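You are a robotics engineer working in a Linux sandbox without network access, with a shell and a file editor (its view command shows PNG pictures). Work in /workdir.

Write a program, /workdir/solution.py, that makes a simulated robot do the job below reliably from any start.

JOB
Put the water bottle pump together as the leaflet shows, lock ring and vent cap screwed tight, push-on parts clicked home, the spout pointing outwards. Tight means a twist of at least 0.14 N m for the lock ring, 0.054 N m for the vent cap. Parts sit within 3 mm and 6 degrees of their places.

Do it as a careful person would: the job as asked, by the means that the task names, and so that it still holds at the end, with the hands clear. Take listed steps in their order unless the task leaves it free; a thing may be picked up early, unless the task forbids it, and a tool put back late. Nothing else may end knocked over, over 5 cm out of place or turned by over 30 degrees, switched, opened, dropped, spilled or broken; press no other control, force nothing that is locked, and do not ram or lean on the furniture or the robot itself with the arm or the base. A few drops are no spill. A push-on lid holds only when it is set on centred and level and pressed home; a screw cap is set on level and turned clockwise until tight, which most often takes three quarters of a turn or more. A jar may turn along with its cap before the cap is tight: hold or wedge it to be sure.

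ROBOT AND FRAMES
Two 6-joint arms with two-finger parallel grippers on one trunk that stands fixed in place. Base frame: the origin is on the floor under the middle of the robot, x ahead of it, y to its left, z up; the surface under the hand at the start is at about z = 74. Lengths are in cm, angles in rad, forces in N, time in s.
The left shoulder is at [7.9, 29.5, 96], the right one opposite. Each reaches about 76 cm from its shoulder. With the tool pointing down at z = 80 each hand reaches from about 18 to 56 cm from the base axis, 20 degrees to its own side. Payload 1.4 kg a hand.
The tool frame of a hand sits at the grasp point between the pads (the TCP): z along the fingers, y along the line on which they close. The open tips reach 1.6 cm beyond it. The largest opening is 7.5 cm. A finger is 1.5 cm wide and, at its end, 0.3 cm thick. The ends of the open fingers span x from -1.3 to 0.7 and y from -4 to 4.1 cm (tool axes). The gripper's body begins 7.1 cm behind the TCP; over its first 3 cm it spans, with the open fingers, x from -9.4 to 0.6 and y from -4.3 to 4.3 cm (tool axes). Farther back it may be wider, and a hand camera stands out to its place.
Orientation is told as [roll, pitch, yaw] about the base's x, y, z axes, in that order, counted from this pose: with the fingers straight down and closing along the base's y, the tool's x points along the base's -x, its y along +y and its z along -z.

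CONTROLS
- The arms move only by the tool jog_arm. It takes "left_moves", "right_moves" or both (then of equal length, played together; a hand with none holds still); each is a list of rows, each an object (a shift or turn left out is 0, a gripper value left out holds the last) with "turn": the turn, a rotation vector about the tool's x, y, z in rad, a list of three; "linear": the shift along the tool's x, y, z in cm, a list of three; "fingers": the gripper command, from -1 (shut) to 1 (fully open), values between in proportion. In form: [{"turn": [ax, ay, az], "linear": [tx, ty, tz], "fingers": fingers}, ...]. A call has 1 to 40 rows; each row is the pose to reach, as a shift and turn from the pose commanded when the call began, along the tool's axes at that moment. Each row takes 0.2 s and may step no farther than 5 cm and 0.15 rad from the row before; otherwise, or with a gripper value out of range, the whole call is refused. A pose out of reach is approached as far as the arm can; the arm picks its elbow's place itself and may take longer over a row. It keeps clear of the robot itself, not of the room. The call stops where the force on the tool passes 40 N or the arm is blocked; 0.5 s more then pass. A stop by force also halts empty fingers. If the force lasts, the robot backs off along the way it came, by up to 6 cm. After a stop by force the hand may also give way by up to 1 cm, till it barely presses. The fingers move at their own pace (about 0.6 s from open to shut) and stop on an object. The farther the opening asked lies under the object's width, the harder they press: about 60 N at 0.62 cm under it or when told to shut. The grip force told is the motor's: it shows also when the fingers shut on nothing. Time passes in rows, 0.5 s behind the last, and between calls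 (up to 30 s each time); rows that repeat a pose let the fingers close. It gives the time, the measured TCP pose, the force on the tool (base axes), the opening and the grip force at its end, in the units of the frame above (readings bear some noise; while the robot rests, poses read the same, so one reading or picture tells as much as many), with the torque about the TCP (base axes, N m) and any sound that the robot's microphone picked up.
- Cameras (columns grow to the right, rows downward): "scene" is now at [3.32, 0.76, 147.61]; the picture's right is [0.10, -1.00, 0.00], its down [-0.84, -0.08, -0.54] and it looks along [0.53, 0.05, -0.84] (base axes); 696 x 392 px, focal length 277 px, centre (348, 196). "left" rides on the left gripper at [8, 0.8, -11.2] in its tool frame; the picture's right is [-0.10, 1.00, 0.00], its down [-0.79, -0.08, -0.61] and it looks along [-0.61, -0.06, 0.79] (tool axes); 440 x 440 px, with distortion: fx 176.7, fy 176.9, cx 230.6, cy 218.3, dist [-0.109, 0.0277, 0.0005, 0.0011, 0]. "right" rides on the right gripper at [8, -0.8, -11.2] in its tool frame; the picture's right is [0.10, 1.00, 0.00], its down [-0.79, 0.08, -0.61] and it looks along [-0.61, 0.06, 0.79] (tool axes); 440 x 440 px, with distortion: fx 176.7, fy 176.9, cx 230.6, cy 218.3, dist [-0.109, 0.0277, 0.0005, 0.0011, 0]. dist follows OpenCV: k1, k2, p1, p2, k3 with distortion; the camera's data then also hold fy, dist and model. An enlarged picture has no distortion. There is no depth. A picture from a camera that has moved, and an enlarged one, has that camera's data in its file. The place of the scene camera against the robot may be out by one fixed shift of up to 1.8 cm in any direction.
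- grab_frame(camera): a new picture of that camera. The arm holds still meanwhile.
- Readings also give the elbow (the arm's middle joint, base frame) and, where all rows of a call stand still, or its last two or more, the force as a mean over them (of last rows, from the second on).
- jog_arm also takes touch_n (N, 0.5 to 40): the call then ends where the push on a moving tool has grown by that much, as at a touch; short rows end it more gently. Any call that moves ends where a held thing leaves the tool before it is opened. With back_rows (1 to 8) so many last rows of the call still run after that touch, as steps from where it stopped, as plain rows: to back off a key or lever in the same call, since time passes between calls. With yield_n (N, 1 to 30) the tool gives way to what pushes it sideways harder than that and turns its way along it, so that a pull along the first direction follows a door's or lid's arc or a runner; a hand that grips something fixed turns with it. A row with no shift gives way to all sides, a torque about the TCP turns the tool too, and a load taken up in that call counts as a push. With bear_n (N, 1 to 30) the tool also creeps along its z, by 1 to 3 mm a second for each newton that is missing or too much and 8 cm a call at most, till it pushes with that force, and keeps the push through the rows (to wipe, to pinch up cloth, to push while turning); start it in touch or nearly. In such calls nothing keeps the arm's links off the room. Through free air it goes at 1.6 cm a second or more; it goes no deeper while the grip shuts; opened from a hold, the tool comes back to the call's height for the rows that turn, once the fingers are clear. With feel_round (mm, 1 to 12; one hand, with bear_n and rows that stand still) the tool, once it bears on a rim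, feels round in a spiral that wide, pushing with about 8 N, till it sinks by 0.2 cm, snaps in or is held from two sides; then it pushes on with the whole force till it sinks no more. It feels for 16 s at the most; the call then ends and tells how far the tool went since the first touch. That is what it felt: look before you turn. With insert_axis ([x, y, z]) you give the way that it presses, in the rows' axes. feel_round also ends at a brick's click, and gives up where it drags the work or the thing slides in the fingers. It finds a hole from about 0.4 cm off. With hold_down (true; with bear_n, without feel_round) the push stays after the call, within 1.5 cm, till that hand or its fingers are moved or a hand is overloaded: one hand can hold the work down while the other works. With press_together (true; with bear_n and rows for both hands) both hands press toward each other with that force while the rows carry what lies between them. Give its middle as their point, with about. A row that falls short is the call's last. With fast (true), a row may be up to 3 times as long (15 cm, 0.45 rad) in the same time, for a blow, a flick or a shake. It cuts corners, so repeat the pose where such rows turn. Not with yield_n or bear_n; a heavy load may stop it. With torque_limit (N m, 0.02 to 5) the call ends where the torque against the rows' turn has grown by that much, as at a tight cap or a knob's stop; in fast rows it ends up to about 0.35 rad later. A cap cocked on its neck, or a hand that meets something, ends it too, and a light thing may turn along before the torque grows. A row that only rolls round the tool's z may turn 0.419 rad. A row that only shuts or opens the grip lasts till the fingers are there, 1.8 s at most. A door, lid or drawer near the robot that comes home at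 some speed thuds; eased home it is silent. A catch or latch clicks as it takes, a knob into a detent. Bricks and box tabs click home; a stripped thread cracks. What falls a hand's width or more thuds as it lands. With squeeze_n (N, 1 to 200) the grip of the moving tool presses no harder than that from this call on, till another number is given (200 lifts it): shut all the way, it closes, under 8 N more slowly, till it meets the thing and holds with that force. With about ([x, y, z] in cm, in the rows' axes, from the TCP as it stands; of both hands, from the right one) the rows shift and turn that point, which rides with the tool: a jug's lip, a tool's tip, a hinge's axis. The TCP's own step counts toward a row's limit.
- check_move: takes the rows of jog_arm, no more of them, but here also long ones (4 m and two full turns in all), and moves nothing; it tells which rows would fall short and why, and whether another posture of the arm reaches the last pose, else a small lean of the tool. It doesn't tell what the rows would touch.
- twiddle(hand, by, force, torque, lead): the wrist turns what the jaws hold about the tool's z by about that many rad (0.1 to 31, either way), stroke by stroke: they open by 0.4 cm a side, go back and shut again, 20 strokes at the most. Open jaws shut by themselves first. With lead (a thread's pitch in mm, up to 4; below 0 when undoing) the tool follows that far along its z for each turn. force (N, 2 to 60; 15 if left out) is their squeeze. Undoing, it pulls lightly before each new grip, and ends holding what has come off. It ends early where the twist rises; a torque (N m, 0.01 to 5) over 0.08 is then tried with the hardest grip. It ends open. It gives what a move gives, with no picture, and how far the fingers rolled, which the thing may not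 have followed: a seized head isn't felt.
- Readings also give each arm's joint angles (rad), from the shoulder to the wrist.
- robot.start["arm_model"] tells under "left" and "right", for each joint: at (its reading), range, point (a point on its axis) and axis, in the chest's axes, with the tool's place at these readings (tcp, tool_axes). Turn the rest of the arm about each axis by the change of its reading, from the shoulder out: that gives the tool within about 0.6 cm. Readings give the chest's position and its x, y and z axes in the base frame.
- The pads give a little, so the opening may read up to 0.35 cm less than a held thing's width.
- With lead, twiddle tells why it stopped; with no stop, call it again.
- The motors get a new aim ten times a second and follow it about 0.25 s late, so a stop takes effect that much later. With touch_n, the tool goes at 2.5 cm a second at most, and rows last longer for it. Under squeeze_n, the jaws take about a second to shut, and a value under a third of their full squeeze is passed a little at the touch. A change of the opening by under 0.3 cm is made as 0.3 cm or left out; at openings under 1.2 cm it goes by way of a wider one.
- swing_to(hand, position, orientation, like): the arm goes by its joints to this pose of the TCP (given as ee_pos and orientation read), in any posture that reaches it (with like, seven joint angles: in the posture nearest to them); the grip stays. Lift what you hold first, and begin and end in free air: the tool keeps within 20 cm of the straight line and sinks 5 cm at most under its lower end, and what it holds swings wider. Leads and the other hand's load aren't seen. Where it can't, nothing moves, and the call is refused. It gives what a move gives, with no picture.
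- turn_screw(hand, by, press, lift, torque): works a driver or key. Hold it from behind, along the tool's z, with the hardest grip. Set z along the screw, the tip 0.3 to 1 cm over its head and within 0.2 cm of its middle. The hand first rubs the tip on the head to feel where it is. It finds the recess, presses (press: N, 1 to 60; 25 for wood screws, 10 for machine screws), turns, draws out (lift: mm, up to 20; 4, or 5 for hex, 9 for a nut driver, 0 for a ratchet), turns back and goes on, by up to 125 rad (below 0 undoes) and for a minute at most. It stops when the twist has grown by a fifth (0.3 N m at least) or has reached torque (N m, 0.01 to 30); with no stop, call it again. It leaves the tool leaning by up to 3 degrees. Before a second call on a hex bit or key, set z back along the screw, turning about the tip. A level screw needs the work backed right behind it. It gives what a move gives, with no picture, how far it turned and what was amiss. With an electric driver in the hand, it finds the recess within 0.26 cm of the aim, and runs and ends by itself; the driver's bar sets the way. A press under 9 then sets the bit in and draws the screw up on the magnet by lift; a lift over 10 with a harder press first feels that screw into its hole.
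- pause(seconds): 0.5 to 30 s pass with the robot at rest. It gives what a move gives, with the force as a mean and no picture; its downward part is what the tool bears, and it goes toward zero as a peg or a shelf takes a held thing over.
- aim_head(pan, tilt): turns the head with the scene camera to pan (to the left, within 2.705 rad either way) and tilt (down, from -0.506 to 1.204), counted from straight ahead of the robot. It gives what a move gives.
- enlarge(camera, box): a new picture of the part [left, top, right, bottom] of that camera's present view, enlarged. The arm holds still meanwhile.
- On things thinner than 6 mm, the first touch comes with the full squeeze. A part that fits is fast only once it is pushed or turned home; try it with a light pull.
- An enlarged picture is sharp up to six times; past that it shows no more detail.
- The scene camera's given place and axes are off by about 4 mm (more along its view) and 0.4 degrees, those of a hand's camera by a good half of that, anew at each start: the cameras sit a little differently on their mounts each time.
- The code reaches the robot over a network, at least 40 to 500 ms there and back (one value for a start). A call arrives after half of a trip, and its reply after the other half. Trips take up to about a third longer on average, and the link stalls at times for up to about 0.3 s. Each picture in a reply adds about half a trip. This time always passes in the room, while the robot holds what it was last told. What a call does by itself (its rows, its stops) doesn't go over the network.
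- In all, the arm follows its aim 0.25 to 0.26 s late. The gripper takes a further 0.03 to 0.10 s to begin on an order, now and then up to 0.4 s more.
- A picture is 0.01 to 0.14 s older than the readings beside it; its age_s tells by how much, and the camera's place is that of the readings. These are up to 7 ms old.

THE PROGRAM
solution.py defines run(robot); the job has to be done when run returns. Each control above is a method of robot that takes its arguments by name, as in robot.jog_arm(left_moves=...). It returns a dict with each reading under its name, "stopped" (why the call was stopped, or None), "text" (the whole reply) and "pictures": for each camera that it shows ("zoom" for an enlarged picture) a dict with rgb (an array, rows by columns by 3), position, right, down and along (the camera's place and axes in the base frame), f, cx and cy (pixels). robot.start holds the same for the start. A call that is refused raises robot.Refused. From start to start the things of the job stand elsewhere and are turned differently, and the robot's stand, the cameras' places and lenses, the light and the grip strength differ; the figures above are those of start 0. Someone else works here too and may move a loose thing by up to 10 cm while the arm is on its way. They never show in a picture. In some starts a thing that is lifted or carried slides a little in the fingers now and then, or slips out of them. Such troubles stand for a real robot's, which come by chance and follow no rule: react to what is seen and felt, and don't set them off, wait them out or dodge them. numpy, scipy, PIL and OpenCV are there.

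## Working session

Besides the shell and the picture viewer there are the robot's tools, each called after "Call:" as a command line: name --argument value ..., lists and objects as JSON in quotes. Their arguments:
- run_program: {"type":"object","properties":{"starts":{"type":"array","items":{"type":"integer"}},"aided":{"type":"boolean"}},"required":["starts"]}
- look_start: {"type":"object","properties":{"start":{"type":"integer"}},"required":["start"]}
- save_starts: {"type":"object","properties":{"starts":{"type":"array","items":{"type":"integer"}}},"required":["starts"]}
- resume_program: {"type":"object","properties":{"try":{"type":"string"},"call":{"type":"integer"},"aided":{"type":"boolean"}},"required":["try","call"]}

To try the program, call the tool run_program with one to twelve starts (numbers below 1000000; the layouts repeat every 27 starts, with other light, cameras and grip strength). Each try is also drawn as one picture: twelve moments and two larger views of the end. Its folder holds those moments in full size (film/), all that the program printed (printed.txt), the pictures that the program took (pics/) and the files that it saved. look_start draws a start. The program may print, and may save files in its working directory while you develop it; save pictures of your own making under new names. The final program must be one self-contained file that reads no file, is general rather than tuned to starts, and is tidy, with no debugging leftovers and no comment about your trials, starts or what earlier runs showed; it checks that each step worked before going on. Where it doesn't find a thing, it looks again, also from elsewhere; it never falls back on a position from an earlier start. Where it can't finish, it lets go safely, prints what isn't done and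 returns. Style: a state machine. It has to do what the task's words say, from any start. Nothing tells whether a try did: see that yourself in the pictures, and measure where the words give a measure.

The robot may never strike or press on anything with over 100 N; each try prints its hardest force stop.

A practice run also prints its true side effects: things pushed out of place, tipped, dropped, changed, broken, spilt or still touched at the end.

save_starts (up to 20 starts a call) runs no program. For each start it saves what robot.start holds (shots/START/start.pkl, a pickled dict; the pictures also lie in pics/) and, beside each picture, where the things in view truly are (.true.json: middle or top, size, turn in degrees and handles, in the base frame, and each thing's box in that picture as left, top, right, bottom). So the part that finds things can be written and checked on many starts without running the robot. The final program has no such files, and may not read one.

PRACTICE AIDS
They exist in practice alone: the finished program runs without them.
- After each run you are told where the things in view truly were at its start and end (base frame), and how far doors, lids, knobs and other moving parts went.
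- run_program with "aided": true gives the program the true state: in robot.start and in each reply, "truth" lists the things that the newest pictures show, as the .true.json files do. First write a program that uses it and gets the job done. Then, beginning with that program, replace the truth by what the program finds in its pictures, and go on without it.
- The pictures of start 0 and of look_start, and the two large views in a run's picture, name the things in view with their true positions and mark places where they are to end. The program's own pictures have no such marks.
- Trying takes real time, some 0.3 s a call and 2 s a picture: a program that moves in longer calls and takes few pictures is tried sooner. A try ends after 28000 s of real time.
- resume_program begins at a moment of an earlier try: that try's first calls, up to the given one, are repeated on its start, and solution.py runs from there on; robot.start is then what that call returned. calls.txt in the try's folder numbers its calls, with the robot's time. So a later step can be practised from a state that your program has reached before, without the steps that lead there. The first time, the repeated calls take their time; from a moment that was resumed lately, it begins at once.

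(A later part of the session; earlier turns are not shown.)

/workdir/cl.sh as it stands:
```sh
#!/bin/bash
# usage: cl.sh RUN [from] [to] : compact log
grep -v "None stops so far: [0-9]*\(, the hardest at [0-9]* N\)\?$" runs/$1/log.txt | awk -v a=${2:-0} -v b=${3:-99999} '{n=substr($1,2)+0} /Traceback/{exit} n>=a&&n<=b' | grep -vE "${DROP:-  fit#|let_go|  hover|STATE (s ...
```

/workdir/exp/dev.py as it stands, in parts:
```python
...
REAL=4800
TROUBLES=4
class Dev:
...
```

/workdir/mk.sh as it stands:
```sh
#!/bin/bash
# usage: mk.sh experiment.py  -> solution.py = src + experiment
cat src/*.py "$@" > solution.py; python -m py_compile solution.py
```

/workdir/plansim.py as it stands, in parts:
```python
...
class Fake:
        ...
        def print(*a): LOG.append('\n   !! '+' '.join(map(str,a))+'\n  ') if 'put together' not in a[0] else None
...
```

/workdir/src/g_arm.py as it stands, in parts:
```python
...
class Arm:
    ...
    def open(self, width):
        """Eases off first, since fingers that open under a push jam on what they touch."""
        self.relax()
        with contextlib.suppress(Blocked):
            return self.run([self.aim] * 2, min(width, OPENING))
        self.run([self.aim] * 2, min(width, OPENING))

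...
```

```bash
cd /workdir && for s in 63 73 77; do echo "=== $s"; grep -v "REPLY.*None stops" runs/051_start$s/log.txt | grep -B9 -A0 "TROUBLE" | grep -v "fit#.* s \(dish\|press\|spout\|vent\|lock\|riser\)" | cut -c1-150 | head -34; done
```

```text
=== 63
[963 1846]   fit#294 r press top 0.77 579 [-0.01 -0.01  0.02] [-0.   0.1  0. ]
[964 1846]   fit#295 s pump body 0.68 508 [ 0.05 -0.02 -0.06] [ 0.1 -0.4 -0.1]
[973 1866]   hover r 8 calls; miss [ 0.24 -0.06 -0.05] [-0.   0.1  0.1] up 21 lag [ 0 21 -3 -4  9  5]
[974 1866]   fit#297 r pump body 0.66 338 [-0.09 -0.03 -0.03] [-0.1 -0.1  0.1]
[975 1866]   fit#298 r press top 0.77 582 [-0.05 -0.01  0.01] [0. 0. 0.]
[979 1876]   hover r 4 calls; miss [ 0.06 -0.01 -0.01] [-0.2  0.5  0.3] up 25 lag [ 4 24 -8  3  9  5]
[980 1876]   fit#299 r pump body 0.67 345 [ 0.09 -0.03 -0.03] [ 0.  -0.3 -0. ]
[981 1876]   fit#300 r press top 0.77 582 [-0.05 -0.02 -0.04] [-0.  0.  0.]
[984 1884] TROUBLE Setback("the right arm doesn't go where it is sent") hover < hover_ < land < engage < set_on < fit
=== 73
[50 63]   fit#42 s bellows 0.83 323 [-0.05 -0.02  0.06] [ 0.  -0.   0.1]
[51 63] STATE fetch seal ring real 56
[51 63]  move pump body 
[51 63]  take pump body right 0.40
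[53 76]   fit#44 r pump body 0.72 639 [0.77 0.15 0.25] [ 0.7 -0.9  0.1]
[54 78]   hover r 0 calls; miss [-0.17 -0.09  0.07] [ 0.3  0.  -0. ] up 29 lag [  6  13  24 -16 -19  14]
[55 78]   fit#45 r pump body 0.73 800 [ 0.05 -0.   -0.23] [-0.1 -0.1  0.1]
[57 83] TROUBLE Setback("the right arm can't be set there") hover < hover_ < reach < take < pick < move < station < fetch
--
[95 138]   fit#67 s bellows 0.83 324 [-0.05 -0.03  0.07] [-0.   0.   0.2]
[96 138] STATE fetch seal ring real 134
[96 138]  station seal ring -> right
[96 138]  take seal ring right 0.00
[98 145]   fit#69 r seal ring 0.74 512 [-0.13  0.44 -0.05] [ 0.2 -0.1  0.3]
[100 149]   hover r 1 calls; miss [ 0.09  0.08 -0.07] [-0.  -0.2  0.5] up 30 lag [  6  24   2  -3 -11   6]
[101 149]   fit#70 r seal ring 0.09 618 [ 0.07 -0.03 -0.02] [-0.1  0.  -0. ]
[101 149] TROUBLE Lost('the seal ring is not where it was') reach < take < pick < bring < fetch
--
[342 490]   fit#178 r bellows 0.67 452 [ 0.06 -0.11  0.05] [ 0.6 -0.8  0.1]
[344 495]   hover r 1 calls; miss [ 0.23  0.05 -0.08] [ 0.4 -0.6  0.7] up 25 lag [  3  28   4  -6 -12  -6]
[345 495]   fit#179 r bellows 0.72 540 [-0.12  0.13  0.05] [ 0.5 -0.4  0.1]
[346 498]   hover r 1 calls; miss [ 0.02  0.11 -0.02] [ 0.6 -0.5  0.5] up 24 lag [  6  24   4  -6 -11  -5]
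[348 500]   descend [-0.18 -0.16 -0.33 -0.7   1.01 -0.54] F [-2. -1.  3. -6.  6. -6.]
[350 505] STATE fit bellows real 487
[351 506]  land right 
[352 506]   fit#180 r pump body 0.71 782 [-0.59 -0.25 -0.04] [ 0.1  0.1 -1.2]
[353 506]   fit#181 r bellows 0.38 526 [-0.19  0.07  0.04] [-1.1 -1.2 -0. ]
[353 506] TROUBLE Setback("the bellows can't be seen in the hand") look < land < set_on < fit
=== 77
[192 289]   descend [ 0.03 -0.03 -0.13 -0.38 -0.04 -0.63] F [-3. -2.  2. -4. -3. -9.]
[194 293] STATE fit valve cage real 268
[195 299]  engage right 
[195 299]  land right 
[196 299]   fit#105 r pump body 0.68 797 [-0.07 -0.24 -0.04] [-0.1  0.1 -1.1]
[197 299]   fit#106 r valve cage 0.69 339 [0.45 0.23 0.1 ] [ 0.5 -1.2  0. ]
[206 320]   hover r 8 calls; miss [-0.01 -0.11  0.03] [0.2 0.4 0.2] up 28 lag [  3  21  -6  -2 -10   7]
[207 320]   fit#107 r pump body 0.68 668 [-0.15  0.1  -0.02] [-0.   0.1 -0.5]
[208 320]   fit#108 r valve cage 0.37 318 [-0.05 -0.28  0.2 ] [ 2.1 -2.3  0.3]
[208 320] TROUBLE Setback("the valve cage can't be seen in the hand") look < land < engage < set_on < fit
--
[862 1724]  station riser pipe -> left
[862 1724]  take riser pipe right 0.20
[864 1735]   fit#274 r riser pipe 0.78 274 [-0.01 -0.12  0.05] [ 0.  -0.1 -0.4]
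[866 1739]   hover r 1 calls; miss [-0.08  0.12  0.  ] [0.5 0.1 0.1] up 30 lag [ 12  18  16  -5 -12   6]
[867 1739]   fit#275 r riser pipe 0.75 393 [-0.07  0.08  0.08] [ 0.1 -0.2 -0.2]
[869 1744]   hover r 2 calls; miss [ 0.08 -0.04 -0.03] [ 0.5 -0.1 -0.3] up 26 lag [ 10  17  12 -11  -9   5]
[871 1746]   descend [-0.27 -0.07 -0.26 -0.74  0.5   0.4 ] F [-4. -3.  4.  3.  6.  3.]
[873 1750]  hand_over right
[874 1750]   fit#276 r riser pipe 0.82 349 [-0.14 -0.08  0.21] [-0.4  0.8  0.2]
[874 1750] TROUBLE Setback("the riser pipe can't be handed over as it is held") hand_over < bring < fetch
--
[895 1777]  station riser pipe -> left
[895 1777]  take riser pipe right 0.20
[897 1787]   fit#287 r riser pipe 0.77 273 [-0.1   0.02  0.03] [-0.   0.1 -0. ]
[899 1791]   hover r 1 calls; miss [-0.01 -0.    0.01] [ 0.4  0.1 -0.1] up 31 lag [ 10  20  11  -2 -11   8]
[900 1791]   fit#288 r riser pipe 0.76 388 [ 0.07 -0.   -0.  ] [-0.   0.1 -0.1]
[900 1791]   hover r 0 calls; miss [ 0.04 -0.01 -0.02] [ 0.4  0.1 -0.2] up 31 lag [ 10  20  11  -2 -11   8]
[902 1794]   descend [-0.32 -0.18 -0.28 -0.79  0.37  0.21] F [-4. -2.  4.  4.  2. -2.]
[904 1798]  hand_over right
[905 1798]   fit#289 r riser pipe 0.77 340 [ 0.02 -0.16  0.06] [-0.1  0.5  0.8]
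[905 1798] TROUBLE Setback("the riser pipe can't be handed over as it is held") hand_over < bring < fetch
```

```bash
cd /workdir && python - <<'EOF'
import cv2,numpy as np
L=[('73',178),('73',179),('73',180),('73',181),('77',106),('77',108)]
ims=[cv2.imread('runs/051_start%s/ov/%03d.jpg'%x) for x in L]
cv2.imwrite('tmp/m.png',np.hstack(ims))
import pickle
np.set_printoptions(precision=2,suppress=True,linewidth=200)
rec=pickle.load(open('runs/051_start63/rec.pkl','rb'))
for n,name,k,r,arms in rec:
    if 965<=n<=985: print(n,r['right_ee_pos'],(arms[1][1]*1000).round(),((arms[1][0]-arms[1][1])*1000).round(),r['right_ft_force'])
EOF
```

```text
966 [41.85, -7.57, 88.78] [ 480.  748. 1165. 1217. 1552.  769.] [ 1. 19. -4.  6. 10.  6.] [2.1, 0.2, 2.4]
967 [41.9, -7.59, 89.27] [ 479.  733. 1170. 1215. 1553.  768.] [ 0. 29. -9. 11.  8.  6.] [-3.4, -1.8, 1.4]
968 [41.63, -7.68, 89.04] [ 480.  738. 1172. 1223. 1552.  770.] [-0. 23. -8.  0.  9.  5.] [-0.8, -1.3, 2.3]
969 [41.91, -7.59, 89.0] [ 478.  738. 1173. 1210. 1552.  769.] [ 1. 24. -7.  8. 10.  6.] [-3.2, -2.0, 1.7]
970 [41.7, -7.66, 89.01] [ 479.  738. 1172. 1220. 1552.  770.] [-0. 23. -5.  0. 10.  5.] [-0.1, 0.1, 2.1]
971 [41.85, -7.61, 88.96] [ 479.  739. 1173. 1212. 1553.  770.] [ 0. 23. -6.  5.  9.  5.] [2.6, 1.7, 3.0]
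972 [41.86, -7.63, 88.85] [ 478.  738. 1178. 1207. 1552.  770.] [  1.  23. -11.  11.  10.   4.] [2.3, 0.5, 1.8]
973 [41.61, -7.74, 88.84] [ 479.  741. 1175. 1221. 1553.  770.] [ 0. 21. -3. -4.  9.  5.] [-5.6, -3.8, -0.6]
976 [41.62, -7.71, 88.74] [ 479.  742. 1177. 1218. 1553.  771.] [-0. 19. -5. -3.  9.  4.] [-2.9, -2.8, 0.6]
977 [42.0, -7.65, 89.0] [ 476.  735. 1178. 1204. 1552.  769.] [ 3. 24. -5.  7. 10.  5.] [-2.9, -2.3, 1.1]
978 [41.91, -7.68, 88.95] [ 477.  735. 1180. 1205. 1553.  770.] [ 4. 24. -8. 10.  9.  5.] [1.3, 0.0, 1.4]
979 [41.67, -7.76, 88.95] [ 478.  734. 1182. 1214. 1553.  770.] [ 4. 24. -8.  3.  9.  5.] [3.0, 1.0, 2.1]
982 [41.71, -7.69, 88.85] [ 479.  735. 1183. 1209. 1554.  771.] [ 3. 23. -8.  2.  8.  3.] [-1.5, -2.1, 1.0]
983 [41.85, -7.59, 88.75] [ 479.  734. 1188. 1197. 1554.  772.] [  2.  24. -11.  11.   8.   3.] [2.0, -0.1, 2.2]
984 [41.77, -7.63, 89.15] [ 480.  720. 1196. 1195. 1554.  770.] [  1.  29. -14.  12.   8.   5.] [-5.2, -2.5, -0.4]
985 [41.8, -7.65, 89.14] [ 478.  720. 1197. 1194. 1552.  771.] [ 2.  0. -1.  1.  2. -0.] [-0.4, -0.4, -0.6]
```

View /workdir/tmp/m.png

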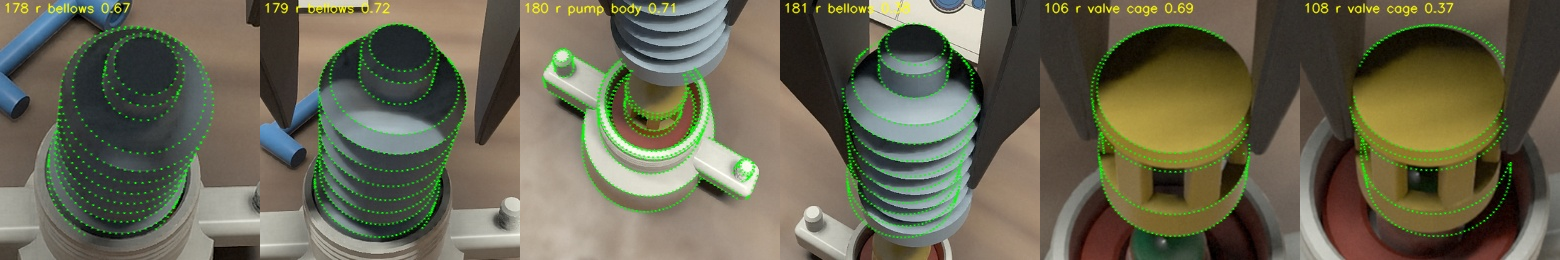

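```bash
cd /workdir && DROP="let_go|STATE (survey|fetch)|station|fit#.* s (dish|press|spout|vent|lock|riser)" ./cl.sh 051_start73 295 420 | head -90; for r in runs/051_start*; do echo -n "$r: "; grep "STATE mend" $r/log.txt | sed -E 's/.*STATE mend (.*) real.*/\1/' | tr '\n' ','; echo -n " hooks:"; awk '/ hook /{h=1} h&&/ land /{n++} /STATE check lock/{h=0} END{print n}' $r/log.txt; done
```

```text
298 fit#162 s bellows 0.75 344 [-0.03 -0.01  0.06] [-0.1  0.2  0. ]
298 take bellows right 0.00
300 fit#164 r bellows 0.74 457 [-0.04 -0.03  0.1 ] [0.2 0.3 0.1]
303 hover r 2 calls; miss [-0.01 -0.19  0.07] [-0.1  0.4  0.2] up 27 lag [ 2 24  3  1 10  5]
304 fit#165 r bellows 0.76 580 [-0.01  0.23 -0.01] [ 0.1  0.1 -0. ]
304 hover r 0 calls; miss [ 0.   -0.01  0.  ] [-0.1  0.3 -0.1] up 26 lag [ 2 24  3  1 10  5]
306 descend [-0.11  0.05 -0.12  0.04 -0.2   0.13] F [-1. -2.  3.  4.  5.  1.]
308 STATE fit bellows
309 land right 
310 fit#166 r pump body 0.71 720 [-0.19 -0.16 -0.06] [0.1 0.1 0.2]
311 fit#167 r bellows 0.88 505 [-0.09 -0.26  0.03] [-0.5  0.4 -0. ]
320 hover r 8 calls; miss [-0.05  0.06  0.01] [ 0.2 -0.1  0.2] up 21 lag [  3  20  -7   1 -10  -5]
321 fit#168 r pump body 0.74 550 [ 0.09  0.13 -0.02] [ 0.4 -0.3 -0.1]
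322 fit#169 r bellows 0.88 483 [0.02 0.1  0.02] [-0.3 -0.2 -0. ]
323 fit#170 s pump body 0.77 475 [ 0.04 -0.01 -0.05] [0.  0.1 0.1]
324 fit#171 s bellows 0.81 161 [0.01 0.04 0.04] [-0.5  0.3 -0. ]
324 hover r 0 calls; miss [-0.04  0.02  0.01] [0.7 0.  0.3] up 21 lag [  3  20  -7   1 -10  -5]
326 descend [-0.08  0.03 -0.15 -0.82  0.34 -0.14] F [-9. -2.  1. -8. -3.  0.]
330 lowered to 0.00: beside 0.17 above 0.85 tilt 0.017 F [-5. -2.  5.]
330 leave right
332 STATE check bellows
333 fit#172 r pump body 0.69 472 [-0.01 -0.   -0.01] [ 0.2 -0.  -0.1]
334 fit#173 r bellows 0.31 544 [-0.47 -0.05  0.05] [ 1.7 -3.6 -0. ]
336 fit#174 r pump body 0.66 549 [-0.08  0.   -0.02] [0.1 0.  0.2]
337 fit#175 r bellows 0.29 522 [-0.4  -0.57 -1.02] [ 2.5 -0.1 -0. ]
339 fit#176 s pump body 0.81 386 [ 0.11  0.02 -0.06] [-0.1  0.2 -0. ]
340 fit#177 s bellows 0.75 310 [0.05 0.2  0.74] [  4.7 -10.5   0. ]
340 inspect right bellows -> True
340 off seat 0.15 0.55 0.182 clicked False
340 STATE mend bellows
340 take bellows right 0.20
342 fit#178 r bellows 0.67 452 [ 0.06 -0.11  0.05] [ 0.6 -0.8  0.1]
344 hover r 1 calls; miss [ 0.23  0.05 -0.08] [ 0.4 -0.6  0.7] up 25 lag [  3  28   4  -6 -12  -6]
345 fit#179 r bellows 0.72 540 [-0.12  0.13  0.05] [ 0.5 -0.4  0.1]
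346 hover r 1 calls; miss [ 0.02  0.11 -0.02] [ 0.6 -0.5  0.5] up 24 lag [  6  24   4  -6 -11  -5]
348 descend [-0.18 -0.16 -0.33 -0.7   1.01 -0.54] F [-2. -1.  3. -6.  6. -6.]
350 STATE fit bellows
351 land right 
352 fit#180 r pump body 0.71 782 [-0.59 -0.25 -0.04] [ 0.1  0.1 -1.2]
353 fit#181 r bellows 0.38 526 [-0.19  0.07  0.04] [-1.1 -1.2 -0. ]
353 TROUBLE Setback("the bellows can't be seen in the hand") look < land < set_on < fit
353 STATE recover bellows
356 fit#182 s pump body 0.82 587 [ 0.24  0.04 -0.11] [-0.1  0.1 -0.2]
361 put_away right
361 put_down right 
363 fit#189 r bellows 0.38 515 [ 0.26 -0.34  0.07] [-3.9 -4.1 -0.2]
365 hover r 1 calls; miss [-0.04 -0.21  0.02] [-0.1  0.4  0.1] up 26 lag [ 1 19  3 -4 11  8]
368 descend [ 0.27  0.17  0.22 -0.01 -0.98 -0.11] F [-5. -1. 10. 15.  4.  6.]
374 fit#190 s pump body 0.82 593 [ 0.08 -0.03 -0.1 ] [-0.1  0.1 -0.1]
379 fit#196 s bellows 0.84 312 [-0.04 -0.25  0.09] [-0.2  0.1 -0. ]
380 take bellows right 0.00
382 fit#198 r bellows 0.74 465 [-0.14  0.12  0.16] [ 0.3 -0.  -0. ]
384 hover r 1 calls; miss [ 0.22 -0.02 -0.14] [ 0.  -0.6  0.2] up 30 lag [  5  22   7  -7 -10   7]
385 fit#199 r bellows 0.81 577 [-0.05 -0.07  0.19] [ 0.2 -0.2  0. ]
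387 hover r 2 calls; miss [-0.03 -0.05  0.01] [ 0.2 -0.   0.5] up 28 lag [  3  20   4   0 -12   6]
388 descend [ 0.09  0.07  0.05 -0.17 -0.09 -0.5 ] F [-1.  1.  3. -8.  5.  9.]
390 STATE fit bellows
391 land right 
392 fit#200 r pump body 0.74 675 [-0.07  0.02 -0.01] [ 0.3 -0.1 -0. ]
393 fit#201 r bellows 0.88 498 [-0.13 -0.04  0.07] [ 0.2 -0.1 -0. ]
402 hover r 8 calls; miss [-0.26 -0.13  0.1 ] [-0.   0.4  0.1] up 23 lag [ 1 19 -4  2 11 -5]
403 fit#202 r pump body 0.76 637 [ 0.07  0.12 -0.03] [ 0.3 -0.2 -0. ]
404 fit#203 r bellows 0.87 503 [-0.07 -0.04  0.04] [-0.1  0.2 -0. ]
405 fit#204 s pump body 0.78 493 [ 0.06 -0.02 -0.08] [-0.   0.1 -0. ]
406 fit#205 s bellows 0.86 190 [-0.01 -0.    0.01] [-0.4  0.2 -0. ]
412 hover r 6 calls; miss [-0.04 -0.11  0.02] [ 0.2  0.4 -0.1] up 22 lag [ 2 21 -5  0 10 -4]
413 fit#206 r pump body 0.76 617 [-0.01  0.02 -0.  ] [ 0.2 -0.1 -0. ]
414 fit#207 r bellows 0.87 503 [-0.04 -0.    0.05] [-0.   0.1 -0. ]
414 hover r 0 calls; miss [-0.04 -0.1   0.02] [ 0.3  0.3 -0.1] up 22 lag [ 2 21 -5  0 10 -4]
416 descend [-0.17  0.11 -0.47 -0.43  0.3   0.13] F [-8. -1.  0.  6.  4.  2.]
420 lowered to 0.00: beside 0.20 above 0.26 tilt 0.014 F [-4. -1.  2.]
420 leave right
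runs/051_start63:  hooks:1
runs/051_start64:  hooks:1
runs/051_start65:  hooks:1
runs/051_start68:  hooks:1
runs/051_start69:  hooks:1
runs/051_start70:  hooks:1
runs/051_start71:  hooks:1
runs/051_start72:  hooks:1
runs/051_start73: bellows, hooks:1
runs/051_start74:  hooks:1
runs/051_start77:  hooks:1
runs/051_start78: valve cage, hooks:1
```

```bash
cd /workdir && sed -i 's/^TROUBLES=4/TROUBLES=8/' exp/dev.py && ./mk.sh exp/dev.py && cp -r src tmp/src_053 && timeout 170 python plansim.py 0 20 | cut -c1-900
```

```text
20 body(30,49) 19s DONE: seal:L | ball:L | cage:L | body:L ->(46,18,-95) bellows:L | ring:L span0.8 | cap:L span0.9 | body:L ->(44,18,68) pipe:L(0.5) ->(53,2,-145) pipe:R(0.5) pipe:L | spout:L(0.9) ->(56,1,109) spout:R(0.5) spout:L | top:L |
```

Call:
run_program --starts '[72,74,71,75,76,79,81,82,83,99,101,128]'

```text
start 72: the program ran to its end; ended at 2032 s after 1017 calls; force stops 0; side effects: none; picture: runs/053_start72/film.png
truly, at the start (base frame, cm): pump body middle [55.0, 5.6, 76.9], turned -102.0 degrees; seal ring middle [47.5, 26.6, 74.4], turned -36.0 degrees; valve ball middle [39.7, 12.7, 75.2], turned -91.0 degrees; bellows middle [51.1, -13.2, 77.6], turned 50.0 degrees; valve cage middle [65.1, 2.9, 75.3], turned -27.0 degrees; lock ring middle [60.1, -10.3, 74.9], turned 98.0 degrees; vent cap middle [35.4, -12.6, 74.8], turned -80.0 degrees; riser pipe middle [50.6, -5.8, 74.8], turned -112.0 degrees; spout middle [38.0, -19.0, 74.8], turned -6.0 degrees; press top middle [43.0, -3.9, 75.0], turned 97.0 degrees; small dish middle [39.7, 12.7, 74.5], turned -91.0 degrees
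truly, at the end (base frame, cm): pump body middle [38.4, 3.4, 76.9], turned 46.0 degrees; seal ring middle [38.3, 3.4, 78.4], turned 84.0 degrees; valve ball middle [38.3, 3.3, 79.8], turned 58.0 degrees; bellows middle [38.3, 3.3, 82.4], turned -53.0 degrees; valve cage middle [38.3, 3.3, 80.1], turned 107.0 degrees; lock ring middle [38.3, 3.3, 79.3], turned 90.0 degrees; vent cap middle [35.0, -0.1, 78.0], turned 71.0 degrees; riser pipe middle [41.8, 6.9, 80.4], turned -88.0 degrees; spout middle [43.8, 8.9, 83.6], turned 45.0 degrees; press top middle [38.3, 3.3, 86.0], turned -147.0 degrees; new lamp disc middle [42.0, -45.0, 74.9], turned -90.0 degrees; frosted lens middle [52.0, -42.0, 74.8], turned -90.0 degrees; spot lamp base middle [49.0, -60.0, 76.9], turned -90.0 degrees; small dish middle [39.7, 12.7, 74.5], turned -91.0 degrees; reflector middle [60.0, -48.0, 75.2], turned -90.0 degrees; burnt lamp disc middle [38.0, -70.0, 74.9], turned -90.0 degrees
fetch: the lock ring is not where it was
fetch: the right arm stopped in row 5 (right hand): the held thing left the tool; the commanded pose is now the measured one
fetch: the right arm can't be set there
The pump is put together.

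start 74: the program ran to its end; ended at 1905 s after 939 calls; force stops 0; side effects: none; picture: runs/053_start74/film.png
truly, at the start (base frame, cm): pump body middle [30.1, 50.1, 76.9], turned 85.0 degrees; seal ring middle [54.4, 45.8, 74.4], turned -22.0 degrees; valve ball middle [41.3, 30.9, 75.2], turned -47.0 degrees; bellows middle [43.4, 52.4, 77.6], turned 2.0 degrees; valve cage middle [36.9, 40.8, 75.3], turned -95.0 degrees; lock ring middle [25.6, 37.6, 74.9], turned -41.0 degrees; vent cap middle [33.7, 32.8, 74.8], turned 113.0 degrees; riser pipe middle [46.5, 38.7, 74.8], turned -5.0 degrees; spout middle [71.4, 21.3, 74.8], turned -167.0 degrees; press top middle [54.3, 25.5, 75.0], turned -167.0 degrees; small dish middle [41.3, 30.9, 74.5], turned -47.0 degrees; leaflet middle [66.7, 57.1, 87.3], turned -43.0 degrees
truly, at the end (base frame, cm): pump body middle [45.2, 18.1, 76.9], turned 73.0 degrees; seal ring middle [45.0, 18.0, 78.4], turned 64.0 degrees; valve ball middle [45.1, 18.0, 79.8], turned -20.0 degrees; bellows middle [45.1, 17.9, 82.4], turned -132.0 degrees; valve cage middle [45.1, 18.0, 80.1], turned -81.0 degrees; lock ring middle [45.1, 18.0, 79.3], turned 39.0 degrees; vent cap middle [43.7, 13.4, 78.0], turned -97.0 degrees; riser pipe middle [46.6, 22.7, 80.4], turned -136.0 degrees; spout middle [47.4, 25.4, 83.6], turned 73.0 degrees; press top middle [45.1, 17.9, 86.0], turned -76.0 degrees; small dish middle [41.3, 30.9, 74.5], turned -47.0 degrees; leaflet middle [66.7, 57.1, 87.3], turned -43.0 degrees
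fetch: the left arm can't be set there
The pump is put together.

start 71: the program ran to its end; ended at 1846 s after 962 calls; force stops 0; side effects: none; picture: runs/053_start71/film.png
truly, at the start (base frame, cm): pump body middle [46.7, 30.0, 76.9], turned -71.0 degrees; seal ring middle [30.5, 31.9, 74.4], turned -178.0 degrees; valve ball middle [35.8, 15.9, 75.2], turned -98.0 degrees; bellows middle [47.4, 14.1, 77.6], turned 60.0 degrees; valve cage middle [61.3, -6.7, 75.3], turned 156.0 degrees; lock ring middle [55.7, 5.2, 74.9], turned -135.0 degrees; vent cap middle [47.6, 0.2, 74.8], turned 27.0 degrees; riser pipe middle [37.7, 3.1, 74.8], turned 95.0 degrees; spout middle [32.6, -14.2, 74.8], turned 154.0 degrees; press top middle [55.0, -24.3, 75.0], turned -102.0 degrees; new lamp disc middle [37.0, -45.0, 74.9], turned -90.0 degrees; small dish middle [35.8, 15.9, 74.5], turned -98.0 degrees; frosted lens middle [47.0, -42.0, 74.8], turned -90.0 degrees; spot lamp base middle [44.0, -60.0, 76.9], turned -90.0 degrees; reflector middle [55.0, -48.0, 75.2], turned -90.0 degrees; burnt lamp disc middle [33.0, -70.0, 74.9], turned -90.0 degrees
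truly, at the end (base frame, cm): pump body middle [38.0, -5.9, 76.9], turned -46.0 degrees; seal ring middle [37.9, -5.8, 78.4], turned -151.0 degrees; valve ball middle [37.9, -5.8, 79.8], turned -8.0 degrees; bellows middle [37.9, -5.8, 82.4], turned 120.0 degrees; lock ring middle [37.9, -5.8, 79.3], turned -84.0 degrees; vent cap middle [34.6, -2.4, 78.0], turned 68.0 degrees; riser pipe middle [41.4, -9.4, 80.4], turned 150.0 degrees; spout middle [43.4, -11.4, 83.6], turned -45.0 degrees; press top middle [37.9, -5.8, 86.0], turned -64.0 degrees; new lamp disc middle [37.0, -45.0, 74.9], turned -90.0 degrees; frosted lens middle [47.0, -42.0, 74.8], turned -90.0 degrees; spot lamp base middle [44.0, -60.0, 76.9], turned -90.0 degrees; reflector middle [55.0, -48.0, 75.2], turned -90.0 degrees; small dish middle [35.8, 15.9, 74.5], turned -98.0 degrees; burnt lamp disc middle [33.0, -70.0, 74.9], turned -90.0 degrees
fetch: the left arm can't go straight there
The pump is put together.

start 75: the program ran to its end; ended at 1704 s after 946 calls; force stops 0; side effects: none; picture: runs/053_start75/film.png
truly, at the start (base frame, cm): pump body middle [60.2, 31.3, 76.9], turned 28.0 degrees; seal ring middle [35.5, 29.0, 74.4], turned -93.0 degrees; valve ball middle [41.5, 19.2, 75.2], turned -64.0 degrees; bellows middle [47.5, 0.8, 77.6], turned -141.0 degrees; valve cage middle [54.7, 7.8, 75.3], turned -24.0 degrees; lock ring middle [39.1, 8.6, 74.9], turned 121.0 degrees; vent cap middle [53.8, -21.3, 74.8], turned -47.0 degrees; riser pipe middle [51.5, 17.5, 74.8], turned -139.0 degrees; spout middle [42.1, -11.3, 74.8], turned 112.0 degrees; press top middle [61.4, -7.5, 75.0], turned -77.0 degrees; new lamp disc middle [42.0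, -40.0, 74.9], turned -90.0 degrees; small dish middle [41.5, 19.2, 74.5], turned -64.0 degrees; spot lamp base middle [49.0, -55.0, 76.9], turned -90.0 degrees; frosted lens middle [52.0, -37.0, 74.8], turned -90.0 degrees; burnt lamp disc middle [38.0, -65.0, 74.9], turned -90.0 degrees; reflector middle [60.0, -43.0, 75.2], turned -90.0 degrees
truly, at the end (base frame, cm): pump body middle [41.7, 3.8, 76.9], turned 40.0 degrees; seal ring middle [41.5, 3.6, 78.4], turned -2.0 degrees; valve ball middle [41.6, 3.7, 79.8], turned -47.0 degrees; bellows middle [41.6, 3.7, 82.4], turned -113.0 degrees; valve cage middle [41.6, 3.7, 80.1], turned -90.0 degrees; lock ring middle [41.6, 3.7, 79.3], turned 151.0 degrees; vent cap middle [37.9, 0.6, 78.0], turned 97.0 degrees; riser pipe middle [45.4, 6.9, 80.4], turned 147.0 degrees; spout middle [47.6, 8.8, 83.6], turned 40.0 degrees; press top middle [41.6, 3.7, 86.0], turned -144.0 degrees; new lamp disc middle [42.0, -40.0, 74.9], turned -90.0 degrees; frosted lens middle [52.0, -37.0, 74.8], turned -90.0 degrees; spot lamp base middle [49.0, -55.0, 76.9], turned -90.0 degrees; small dish middle [41.5, 19.2, 74.5], turned -64.0 degrees; burnt lamp disc middle [38.0, -65.0, 74.9], turned -90.0 degrees; reflector middle [60.0, -43.0, 75.2], turned -90.0 degrees
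The pump is put together.

start 76: the program ran to its end; ended at 2103 s after 925 calls; force stops 0; side effects: none; picture: runs/053_start76/film.png
truly, at the start (base frame, cm): pump body middle [53.0, -5.2, 76.9], turned -90.0 degrees; seal ring middle [41.0, -15.1, 74.4], turned 44.0 degrees; valve ball middle [46.2, 8.4, 75.2], turned -93.0 degrees; bellows middle [60.0, -23.5, 77.6], turned 42.0 degrees; valve cage middle [44.6, 18.5, 75.3], turned 168.0 degrees; lock ring middle [53.5, 23.7, 74.9], turned -37.0 degrees; vent cap middle [34.4, -14.2, 74.8], turned 161.0 degrees; riser pipe middle [46.9, -7.1, 74.8], turned 164.0 degrees; spout middle [59.8, -14.8, 74.8], turned -5.0 degrees; press top middle [39.9, -1.9, 75.0], turned -166.0 degrees; small dish middle [46.2, 8.4, 74.5], turned -93.0 degrees
truly, at the end (base frame, cm): pump body middle [39.4, 18.5, 76.9], turned 69.0 degrees; seal ring middle [39.3, 18.3, 78.4], turned -112.0 degrees; valve ball middle [39.3, 18.4, 79.8], turned 74.0 degrees; bellows middle [39.3, 18.4, 82.4], turned -68.0 degrees; valve cage middle [39.3, 18.4, 80.1], turned -35.0 degrees; lock ring middle [39.3, 18.4, 79.3], turned 170.0 degrees; vent cap middle [37.6, 13.9, 78.0], turned -22.0 degrees; riser pipe middle [41.1, 23.0, 80.4], turned -156.0 degrees; spout middle [42.2, 25.7, 83.6], turned 68.0 degrees; press top middle [39.3, 18.4, 86.0], turned -131.0 degrees; new lamp disc middle [42.0, -55.0, 74.9], turned -90.0 degrees; frosted lens middle [52.0, -52.0, 74.8], turned -90.0 degrees
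fetch: the seal ring is not where it was
The pump is put together.

start 79: the program ran to its end; ended at 2152 s after 1117 calls; force stops 0; side effects: none; picture: runs/053_start79/film.png
truly, at the start (base frame, cm): pump body middle [49.7, 41.8, 76.9], turned 34.0 degrees; seal ring middle [42.3, 50.1, 74.4], turned -171.0 degrees; valve ball middle [34.1, 45.5, 75.2], turned -34.0 degrees; bellows middle [34.0, 33.8, 77.6], turned 140.0 degrees; valve cage middle [34.9, 54.4, 75.3], turned 138.0 degrees; lock ring middle [26.7, 56.6, 74.9], turned -51.0 degrees; vent cap middle [57.6, 23.9, 74.8], turned -109.0 degrees; riser pipe middle [65.7, 11.2, 74.8], turned -151.0 degrees; spout middle [40.2, 28.1, 74.8], turned 164.0 degrees; press top middle [69.4, 30.9, 75.0], turned 89.0 degrees; small dish middle [34.1, 45.5, 74.5], turned -34.0 degrees
truly, at the end (base frame, cm): pump body middle [44.6, 17.0, 76.9], turned 69.0 degrees; seal ring middle [44.6, 16.9, 78.4], turned -147.0 degrees; valve ball middle [44.6, 16.9, 79.8], turned -24.0 degrees; bellows middle [44.5, 16.9, 82.4], turned -53.0 degrees; valve cage middle [44.6, 16.9, 80.1], turned 147.0 degrees; lock ring middle [44.6, 16.9, 79.3], turned 43.0 degrees; vent cap middle [42.9, 12.4, 78.0], turned 39.0 degrees; riser pipe middle [46.3, 21.6, 80.4], turned 40.0 degrees; spout middle [47.3, 24.2, 83.6], turned 69.0 degrees; press top middle [44.5, 16.9, 86.0], turned 156.0 degrees; small dish middle [34.1, 45.5, 74.5], turned -34.0 degrees
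fetch: the left arm stopped in row 6 (left hand): the held thing left the tool; the commanded pose is now the measured one
fetch: the press top is not where it was
The pump is put together.

start 81: the program ran to its end; ended at 2295 s after 1055 calls; force stops 0; side effects: none; picture: runs/053_start81/film.png
truly, at the start (base frame, cm): pump body middle [49.0, 1.4, 76.9], turned -98.0 degrees; seal ring middle [57.8, -2.6, 74.4], turned -31.0 degrees; valve ball middle [46.4, 17.2, 75.2], turned -120.0 degrees; bellows middle [34.6, 19.7, 77.6], turned 105.0 degrees; valve cage middle [47.1, 29.6, 75.3], turned 165.0 degrees; lock ring middle [50.5, -13.5, 74.9], turned 114.0 degrees; vent cap middle [42.8, -12.9, 74.8], turned 132.0 degrees; riser pipe middle [41.4, -2.6, 74.8], turned 158.0 degrees; spout middle [34.4, 1.0, 74.8], turned 129.0 degrees; press top middle [51.0, -25.9, 75.0], turned -49.0 degrees; new lamp disc middle [37.0, -50.0, 74.9], turned -90.0 degrees; small dish middle [46.4, 17.2, 74.5], turned -120.0 degrees; frosted lens middle [47.0, -47.0, 74.8], turned -90.0 degrees; spot lamp base middle [44.0, -65.0, 76.9], turned -90.0 degrees; reflector middle [55.0, -53.0, 75.2], turned -90.0 degrees; burnt lamp disc middle [33.0, -75.0, 74.9], turned -90.0 degrees
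truly, at the end (base frame, cm): pump body middle [38.7, -18.0, 76.9], turned -71.0 degrees; valve ball middle [38.6, -17.8, 79.8], turned 172.0 degrees; bellows middle [38.6, -17.9, 82.4], turned -1.0 degrees; valve cage middle [38.6, -17.8, 80.1], turned -70.0 degrees; lock ring middle [38.6, -17.8, 79.3], turned -100.0 degrees; vent cap middle [37.1, -13.3, 78.0], turned -118.0 degrees; riser pipe middle [40.2, -22.6, 80.4], turned 124.0 degrees; spout middle [41.1, -25.3, 83.6], turned -72.0 degrees; press top middle [38.6, -17.9, 86.0], turned -32.0 degrees; new lamp disc middle [37.0, -50.0, 74.9], turned -90.0 degrees; frosted lens middle [47.0, -47.0, 74.8], turned -90.0 degrees; small dish middle [46.4, 17.2, 74.5], turned -120.0 degrees; reflector middle [55.0, -53.0, 75.2], turned -90.0 degrees; spot lamp base middle [44.0, -65.0, 76.9], turned -90.0 degrees
The pump is put together.

start 82: the program ran to its end; ended at 1900 s after 1108 calls; force stops 0; side effects: none; picture: runs/053_start82/film.png
truly, at the start (base frame, cm): pump body middle [45.3, -16.1, 76.9], turned 131.0 degrees; seal ring middle [64.8, 40.1, 74.4], turned 133.0 degrees; valve ball middle [43.4, 19.9, 75.2], turned -92.0 degrees; bellows middle [41.9, 27.6, 77.6], turned -28.0 degrees; valve cage middle [36.7, 13.2, 75.3], turned -28.0 degrees; lock ring middle [60.0, 15.1, 74.9], turned 115.0 degrees; vent cap middle [57.4, -8.0, 74.8], turned 135.0 degrees; riser pipe middle [40.8, -4.0, 74.8], turned -178.0 degrees; spout middle [44.9, 7.3, 74.8], turned -85.0 degrees; press top middle [51.9, 3.5, 75.0], turned 115.0 degrees; small dish middle [43.4, 19.9, 74.5], turned -92.0 degrees; new lamp disc middle [42.0, -45.0, 74.9], turned -90.0 degrees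; frosted lens middle [52.0, -42.0, 74.8], turned -90.0 degrees
truly, at the end (base frame, cm): pump body middle [42.0, -18.5, 76.9], turned -66.0 degrees; valve ball middle [41.9, -18.4, 79.8], turned 18.0 degrees; bellows middle [41.9, -18.4, 82.4], turned -126.0 degrees; valve cage middle [41.9, -18.4, 80.1], turned 177.0 degrees; lock ring middle [41.9, -18.4, 79.3], turned -7.0 degrees; vent cap middle [40.0, -14.0, 78.0], turned -123.0 degrees; riser pipe middle [44.0, -23.0, 80.4], turned 159.0 degrees; spout middle [45.2, -25.5, 83.6], turned -65.0 degrees; press top middle [41.9, -18.4, 86.0], turned -175.0 degrees; new lamp disc middle [42.0, -45.0, 74.9], turned -90.0 degrees; frosted lens middle [52.0, -42.0, 74.8], turned -90.0 degrees; small dish middle [43.4, 19.9, 74.5], turned -92.0 degrees; spot lamp base middle [49.0, -60.0, 76.9], turned -90.0 degrees; reflector middle [60.0, -48.0, 75.2], turned -90.0 degrees; burnt lamp disc middle [38.0, -70.0, 74.9], turned -90.0 degrees
fetch: the seal ring is not where it was
fetch: the left arm stopped in row 7 (left hand): the held thing left the tool; the commanded pose is now the measured one
The pump is put together.

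start 83: the program ran to its end; ended at 2367 s after 1144 calls; force stops 0; side effects: none; picture: runs/053_start83/film.png
truly, at the start (base frame, cm): pump body middle [59.3, -0.4, 76.9], turned 102.0 degrees; seal ring middle [55.3, 11.7, 74.4], turned -98.0 degrees; valve ball middle [54.3, 23.1, 75.2], turned -122.0 degrees; bellows middle [46.8, 14.8, 77.6], turned 107.0 degrees; valve cage middle [51.2, 32.0, 75.3], turned -119.0 degrees; lock ring middle [63.9, 14.5, 74.9], turned 25.0 degrees; vent cap middle [49.9, -2.4, 74.8], turned -100.0 degrees; riser pipe middle [58.4, -19.9, 74.8], turned -77.0 degrees; spout middle [36.7, 16.2, 74.8], turned -124.0 degrees; press top middle [40.3, -17.3, 75.0], turned 116.0 degrees; new lamp disc middle [42.0, -45.0, 74.9], turned -90.0 degrees; frosted lens middle [52.0, -42.0, 74.8], turned -90.0 degrees; spot lamp base middle [49.0, -60.0, 76.9], turned -90.0 degrees; burnt lamp disc middle [38.0, -70.0, 74.9], turned -90.0 degrees; small dish middle [54.3, 23.1, 74.5], turned -122.0 degrees; reflector middle [60.0, -48.0, 75.2], turned -90.0 degrees
truly, at the end (base frame, cm): pump body middle [39.8, -6.1, 76.9], turned -39.0 degrees; seal ring middle [39.7, -6.1, 78.4], turned -136.0 degrees; bellows middle [39.7, -6.1, 82.4], turned -81.0 degrees; lock ring middle [39.7, -6.0, 79.3], turned -158.0 degrees; vent cap middle [36.0, -3.0, 78.0], turned -80.0 degrees; riser pipe middle [43.6, -9.2, 80.4], turned -174.0 degrees; spout middle [45.8, -11.0, 83.6], turned -39.0 degrees; press top middle [39.7, -6.1, 86.0], turned -176.0 degrees; new lamp disc middle [42.0, -45.0, 74.9], turned -90.0 degrees; frosted lens middle [52.0, -42.0, 74.8], turned -90.0 degrees; spot lamp base middle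 [49.0, -60.0, 76.9], turned -90.0 degrees; small dish middle [54.3, 23.1, 74.5], turned -122.0 degrees; reflector middle [60.0, -48.0, 75.2], turned -90.0 degrees; burnt lamp disc middle [38.0, -70.0, 74.9], turned -90.0 degrees
The pump is put together.

start 99: the program ran to its end; ended at 1637 s after 929 calls; force stops 0; side effects: none; picture: runs/053_start99/film.png
truly, at the start (base frame, cm): pump body middle [55.0, 5.6, 76.9], turned -102.0 degrees; seal ring middle [47.5, 26.6, 74.4], turned -36.0 degrees; valve ball middle [39.7, 12.7, 75.2], turned -91.0 degrees; bellows middle [51.1, -13.2, 77.6], turned 50.0 degrees; valve cage middle [65.1, 2.9, 75.3], turned -27.0 degrees; lock ring middle [60.1, -10.3, 74.9], turned 98.0 degrees; vent cap middle [35.4, -12.6, 74.8], turned -80.0 degrees; riser pipe middle [50.6, -5.8, 74.8], turned -112.0 degrees; spout middle [38.0, -19.0, 74.8], turned -6.0 degrees; press top middle [43.0, -3.9, 75.0], turned 97.0 degrees; small dish middle [39.7, 12.7, 74.5], turned -91.0 degrees; new lamp disc middle [42.0, -45.0, 74.9], turned -90.0 degrees; frosted lens middle [52.0, -42.0, 74.8], turned -90.0 degrees
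truly, at the end (base frame, cm): pump body middle [38.5, 4.1, 76.9], turned 41.0 degrees; valve ball middle [38.4, 4.0, 79.8], turned 61.0 degrees; bellows middle [38.3, 4.0, 82.4], turned -52.0 degrees; valve cage middle [38.4, 4.0, 80.1], turned 104.0 degrees; lock ring middle [38.4, 4.0, 79.3], turned -171.0 degrees; vent cap middle [34.8, 0.9, 78.0], turned 66.0 degrees; riser pipe middle [42.2, 7.3, 80.4], turned -154.0 degrees; spout middle [44.3, 9.2, 83.6], turned 42.0 degrees; press top middle [38.3, 4.0, 86.0], turned -145.0 degrees; new lamp disc middle [42.0, -45.0, 74.9], turned -90.0 degrees; frosted lens middle [52.0, -42.0, 74.8], turned -90.0 degrees; spot lamp base middle [49.0, -60.0, 76.9], turned -90.0 degrees; small dish middle [39.7, 12.7, 74.5], turned -91.0 degrees; reflector middle [60.0, -48.0, 75.2], turned -90.0 degrees; burnt lamp disc middle [38.0, -70.0, 74.9], turned -90.0 degrees
The pump is put together.

start 101: the program ran to its end; ended at 1596 s after 899 calls; force stops 0; side effects: none; picture: runs/053_start101/film.png
truly, at the start (base frame, cm): pump body middle [30.1, 50.1, 76.9], turned 85.0 degrees; seal ring middle [54.4, 45.8, 74.4], turned -22.0 degrees; valve ball middle [41.3, 30.9, 75.2], turned -47.0 degrees; bellows middle [43.4, 52.4, 77.6], turned 2.0 degrees; valve cage middle [36.9, 40.8, 75.3], turned -95.0 degrees; lock ring middle [25.6, 37.6, 74.9], turned -41.0 degrees; vent cap middle [33.7, 32.8, 74.8], turned 113.0 degrees; riser pipe middle [46.5, 38.7, 74.8], turned -5.0 degrees; spout middle [71.4, 21.3, 74.8], turned -167.0 degrees; press top middle [54.3, 25.5, 75.0], turned -167.0 degrees; small dish middle [41.3, 30.9, 74.5], turned -47.0 degrees
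truly, at the end (base frame, cm): pump body middle [44.4, 18.3, 76.9], turned 75.0 degrees; seal ring middle [44.3, 18.1, 78.4], turned -3.0 degrees; valve ball middle [44.3, 18.2, 79.8], turned -13.0 degrees; bellows middle [44.3, 18.2, 82.4], turned -135.0 degrees; valve cage middle [44.3, 18.2, 80.1], turned -80.0 degrees; lock ring middle [44.3, 18.2, 79.3], turned 53.0 degrees; vent cap middle [43.1, 13.6, 78.0], turned -93.0 degrees; riser pipe middle [45.7, 23.0, 80.4], turned -121.0 degrees; spout middle [46.4, 25.7, 83.6], turned 75.0 degrees; press top middle [44.3, 18.2, 86.0], turned -78.0 degrees; small dish middle [41.3, 30.9, 74.5], turned -47.0 degrees; leaflet middle [66.7, 57.1, 87.3], turned -43.0 degrees
fetch: the seal ring is not where it was
fit: the seal ring can't be seen in the hand
fetch: the left arm can't be set there
The pump is put together.

start 128: the program ran to its end; ended at 1598 s after 892 calls; force stops 0; side effects: none; picture: runs/053_start128/film.png
truly, at the start (base frame, cm): pump body middle [30.1, 50.1, 76.9], turned 85.0 degrees; seal ring middle [54.4, 45.8, 74.4], turned -22.0 degrees; valve ball middle [41.3, 30.9, 75.2], turned -47.0 degrees; bellows middle [43.4, 52.4, 77.6], turned 2.0 degrees; valve cage middle [36.9, 40.8, 75.3], turned -95.0 degrees; lock ring middle [25.6, 37.6, 74.9], turned -41.0 degrees; vent cap middle [33.7, 32.8, 74.8], turned 113.0 degrees; riser pipe middle [46.5, 38.7, 74.8], turned -5.0 degrees; spout middle [71.4, 21.3, 74.8], turned -167.0 degrees; press top middle [54.3, 25.5, 75.0], turned -167.0 degrees; small dish middle [41.3, 30.9, 74.5], turned -47.0 degrees
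truly, at the end (base frame, cm): pump body middle [45.3, 18.5, 76.9], turned 55.0 degrees; seal ring middle [45.3, 18.4, 78.4], turned 55.0 degrees; bellows middle [45.2, 18.4, 82.4], turned -175.0 degrees; valve cage middle [45.3, 18.4, 80.1], turned -99.0 degrees; lock ring middle [45.3, 18.4, 79.3], turned 6.0 degrees; vent cap middle [42.5, 14.4, 78.0], turned -112.0 degrees; riser pipe middle [48.1, 22.5, 80.4], turned -175.0 degrees; spout middle [49.7, 24.8, 83.6], turned 55.0 degrees; press top middle [54.3, 25.5, 75.0], turned -167.0 degrees; small dish middle [41.3, 30.9, 74.5], turned -47.0 degrees; leaflet middle [66.7, 57.1, 87.3], turned -43.0 degrees
fetch: the spout is not where it was
fetch: no way to bring the press top
fetch: no way to bring the press top
fetch: no way to bring the press top
fetch: no way to bring the press top
fetch: no way to bring the press top
fetch: no way to bring the press top
fetch: no way to bring the press top
fetch: no way to bring the press top
EXC py", line 2552, in work
    state = state() if self.visits <= PATIENCE else self.give_up()
            ~~~~~^^
  File "solution.py", line 2832, in g
    if D.troubles.count(D.troubles[-1])>TROUBLES: raise TooLong()
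                                                  ^^^^^^^^^^^^^^^
<run_path>.TooLong
```

```bash
cd /workdir && diff -r src tmp/src_053 && ls runs/053_start128/cp | sort -n | tail -30 | tr '\n' ' '; sed -n '/STATE advance spout/,$p' runs/053_start128/log.txt | grep -v "REPLY" | cut -c1-150 | head -30
```

```text
783_survey.pkl 786_fetch.pkl 819_fit.pkl 863_check.pkl 873_survey.pkl 876_fetch.pkl 876_recover.pkl 876_survey.pkl 878_fetch.pkl 878_recover.pkl 878_survey.pkl 880_fetch.pkl 880_recover.pkl 880_survey.pkl 882_fetch.pkl 882_recover.pkl 882_survey.pkl 884_fetch.pkl 884_recover.pkl 884_survey.pkl 886_fetch.pkl 886_recover.pkl 886_survey.pkl 888_fetch.pkl 888_recover.pkl 888_survey.pkl 890_fetch.pkl 890_recover.pkl 890_survey.pkl 892_fetch.pkl [868 1571] STATE advance spout real 1420
[870 1576]  let_go
[873 1582] STATE survey press top real 1428
[876 1586]   fit#268 s pump body 0.80 684 [ 0.07 -0.01 -0.05] [-0.3 -0.4  0. ]
[876 1586]   fit#269 s dish 0.72 112 [-0.01 -0.01  0.03] [ 0.1 -0.1 -0. ]
[876 1586]   fit#270 s press top 0.79 104 [-0.01 -0.    0.01] [ 0.  -0.1  0.1]
[876 1586] STATE fetch press top real 1430
[876 1586]  station press top -> left
[876 1586]  move press top 
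[876 1586]  move press top 
[876 1586]  move press top 
[876 1586]  drag press top
[876 1586] TROUBLE Setback('no way to bring the press top') drag < bring < fetch
[876 1586] STATE recover press top real 1431
[876 1586] STATE survey press top real 1431
[878 1586]   fit#271 s pump body 0.80 684 [ 0.05  0.   -0.06] [-0.3 -0.4  0. ]
[878 1586]   fit#272 s dish 0.72 112 [-0.01 -0.01  0.03] [ 0.1 -0.1  0. ]
[878 1586]   fit#273 s press top 0.79 104 [-0.01 -0.    0.01] [ 0.  -0.1  0.1]
[878 1586] STATE fetch press top real 1432
[878 1586]  station press top -> left
[878 1586]  move press top 
[878 1586]  move press top 
[878 1586]  move press top 
[878 1586]  drag press top
[878 1586] TROUBLE Setback('no way to bring the press top') drag < bring < fetch
[878 1586] STATE recover press top real 1433
[878 1586] STATE survey press top real 1433
[880 1586]   fit#274 s pump body 0.80 684 [ 0.05  0.   -0.06] [-0.3 -0.4  0. ]
[880 1586]   fit#275 s dish 0.72 112 [-0.01 -0.01  0.03] [ 0.1 -0.1  0. ]
[880 1586]   fit#276 s press top 0.83 73 [ 0.03  0.02 -0.03] [0. 0. 0.]
```

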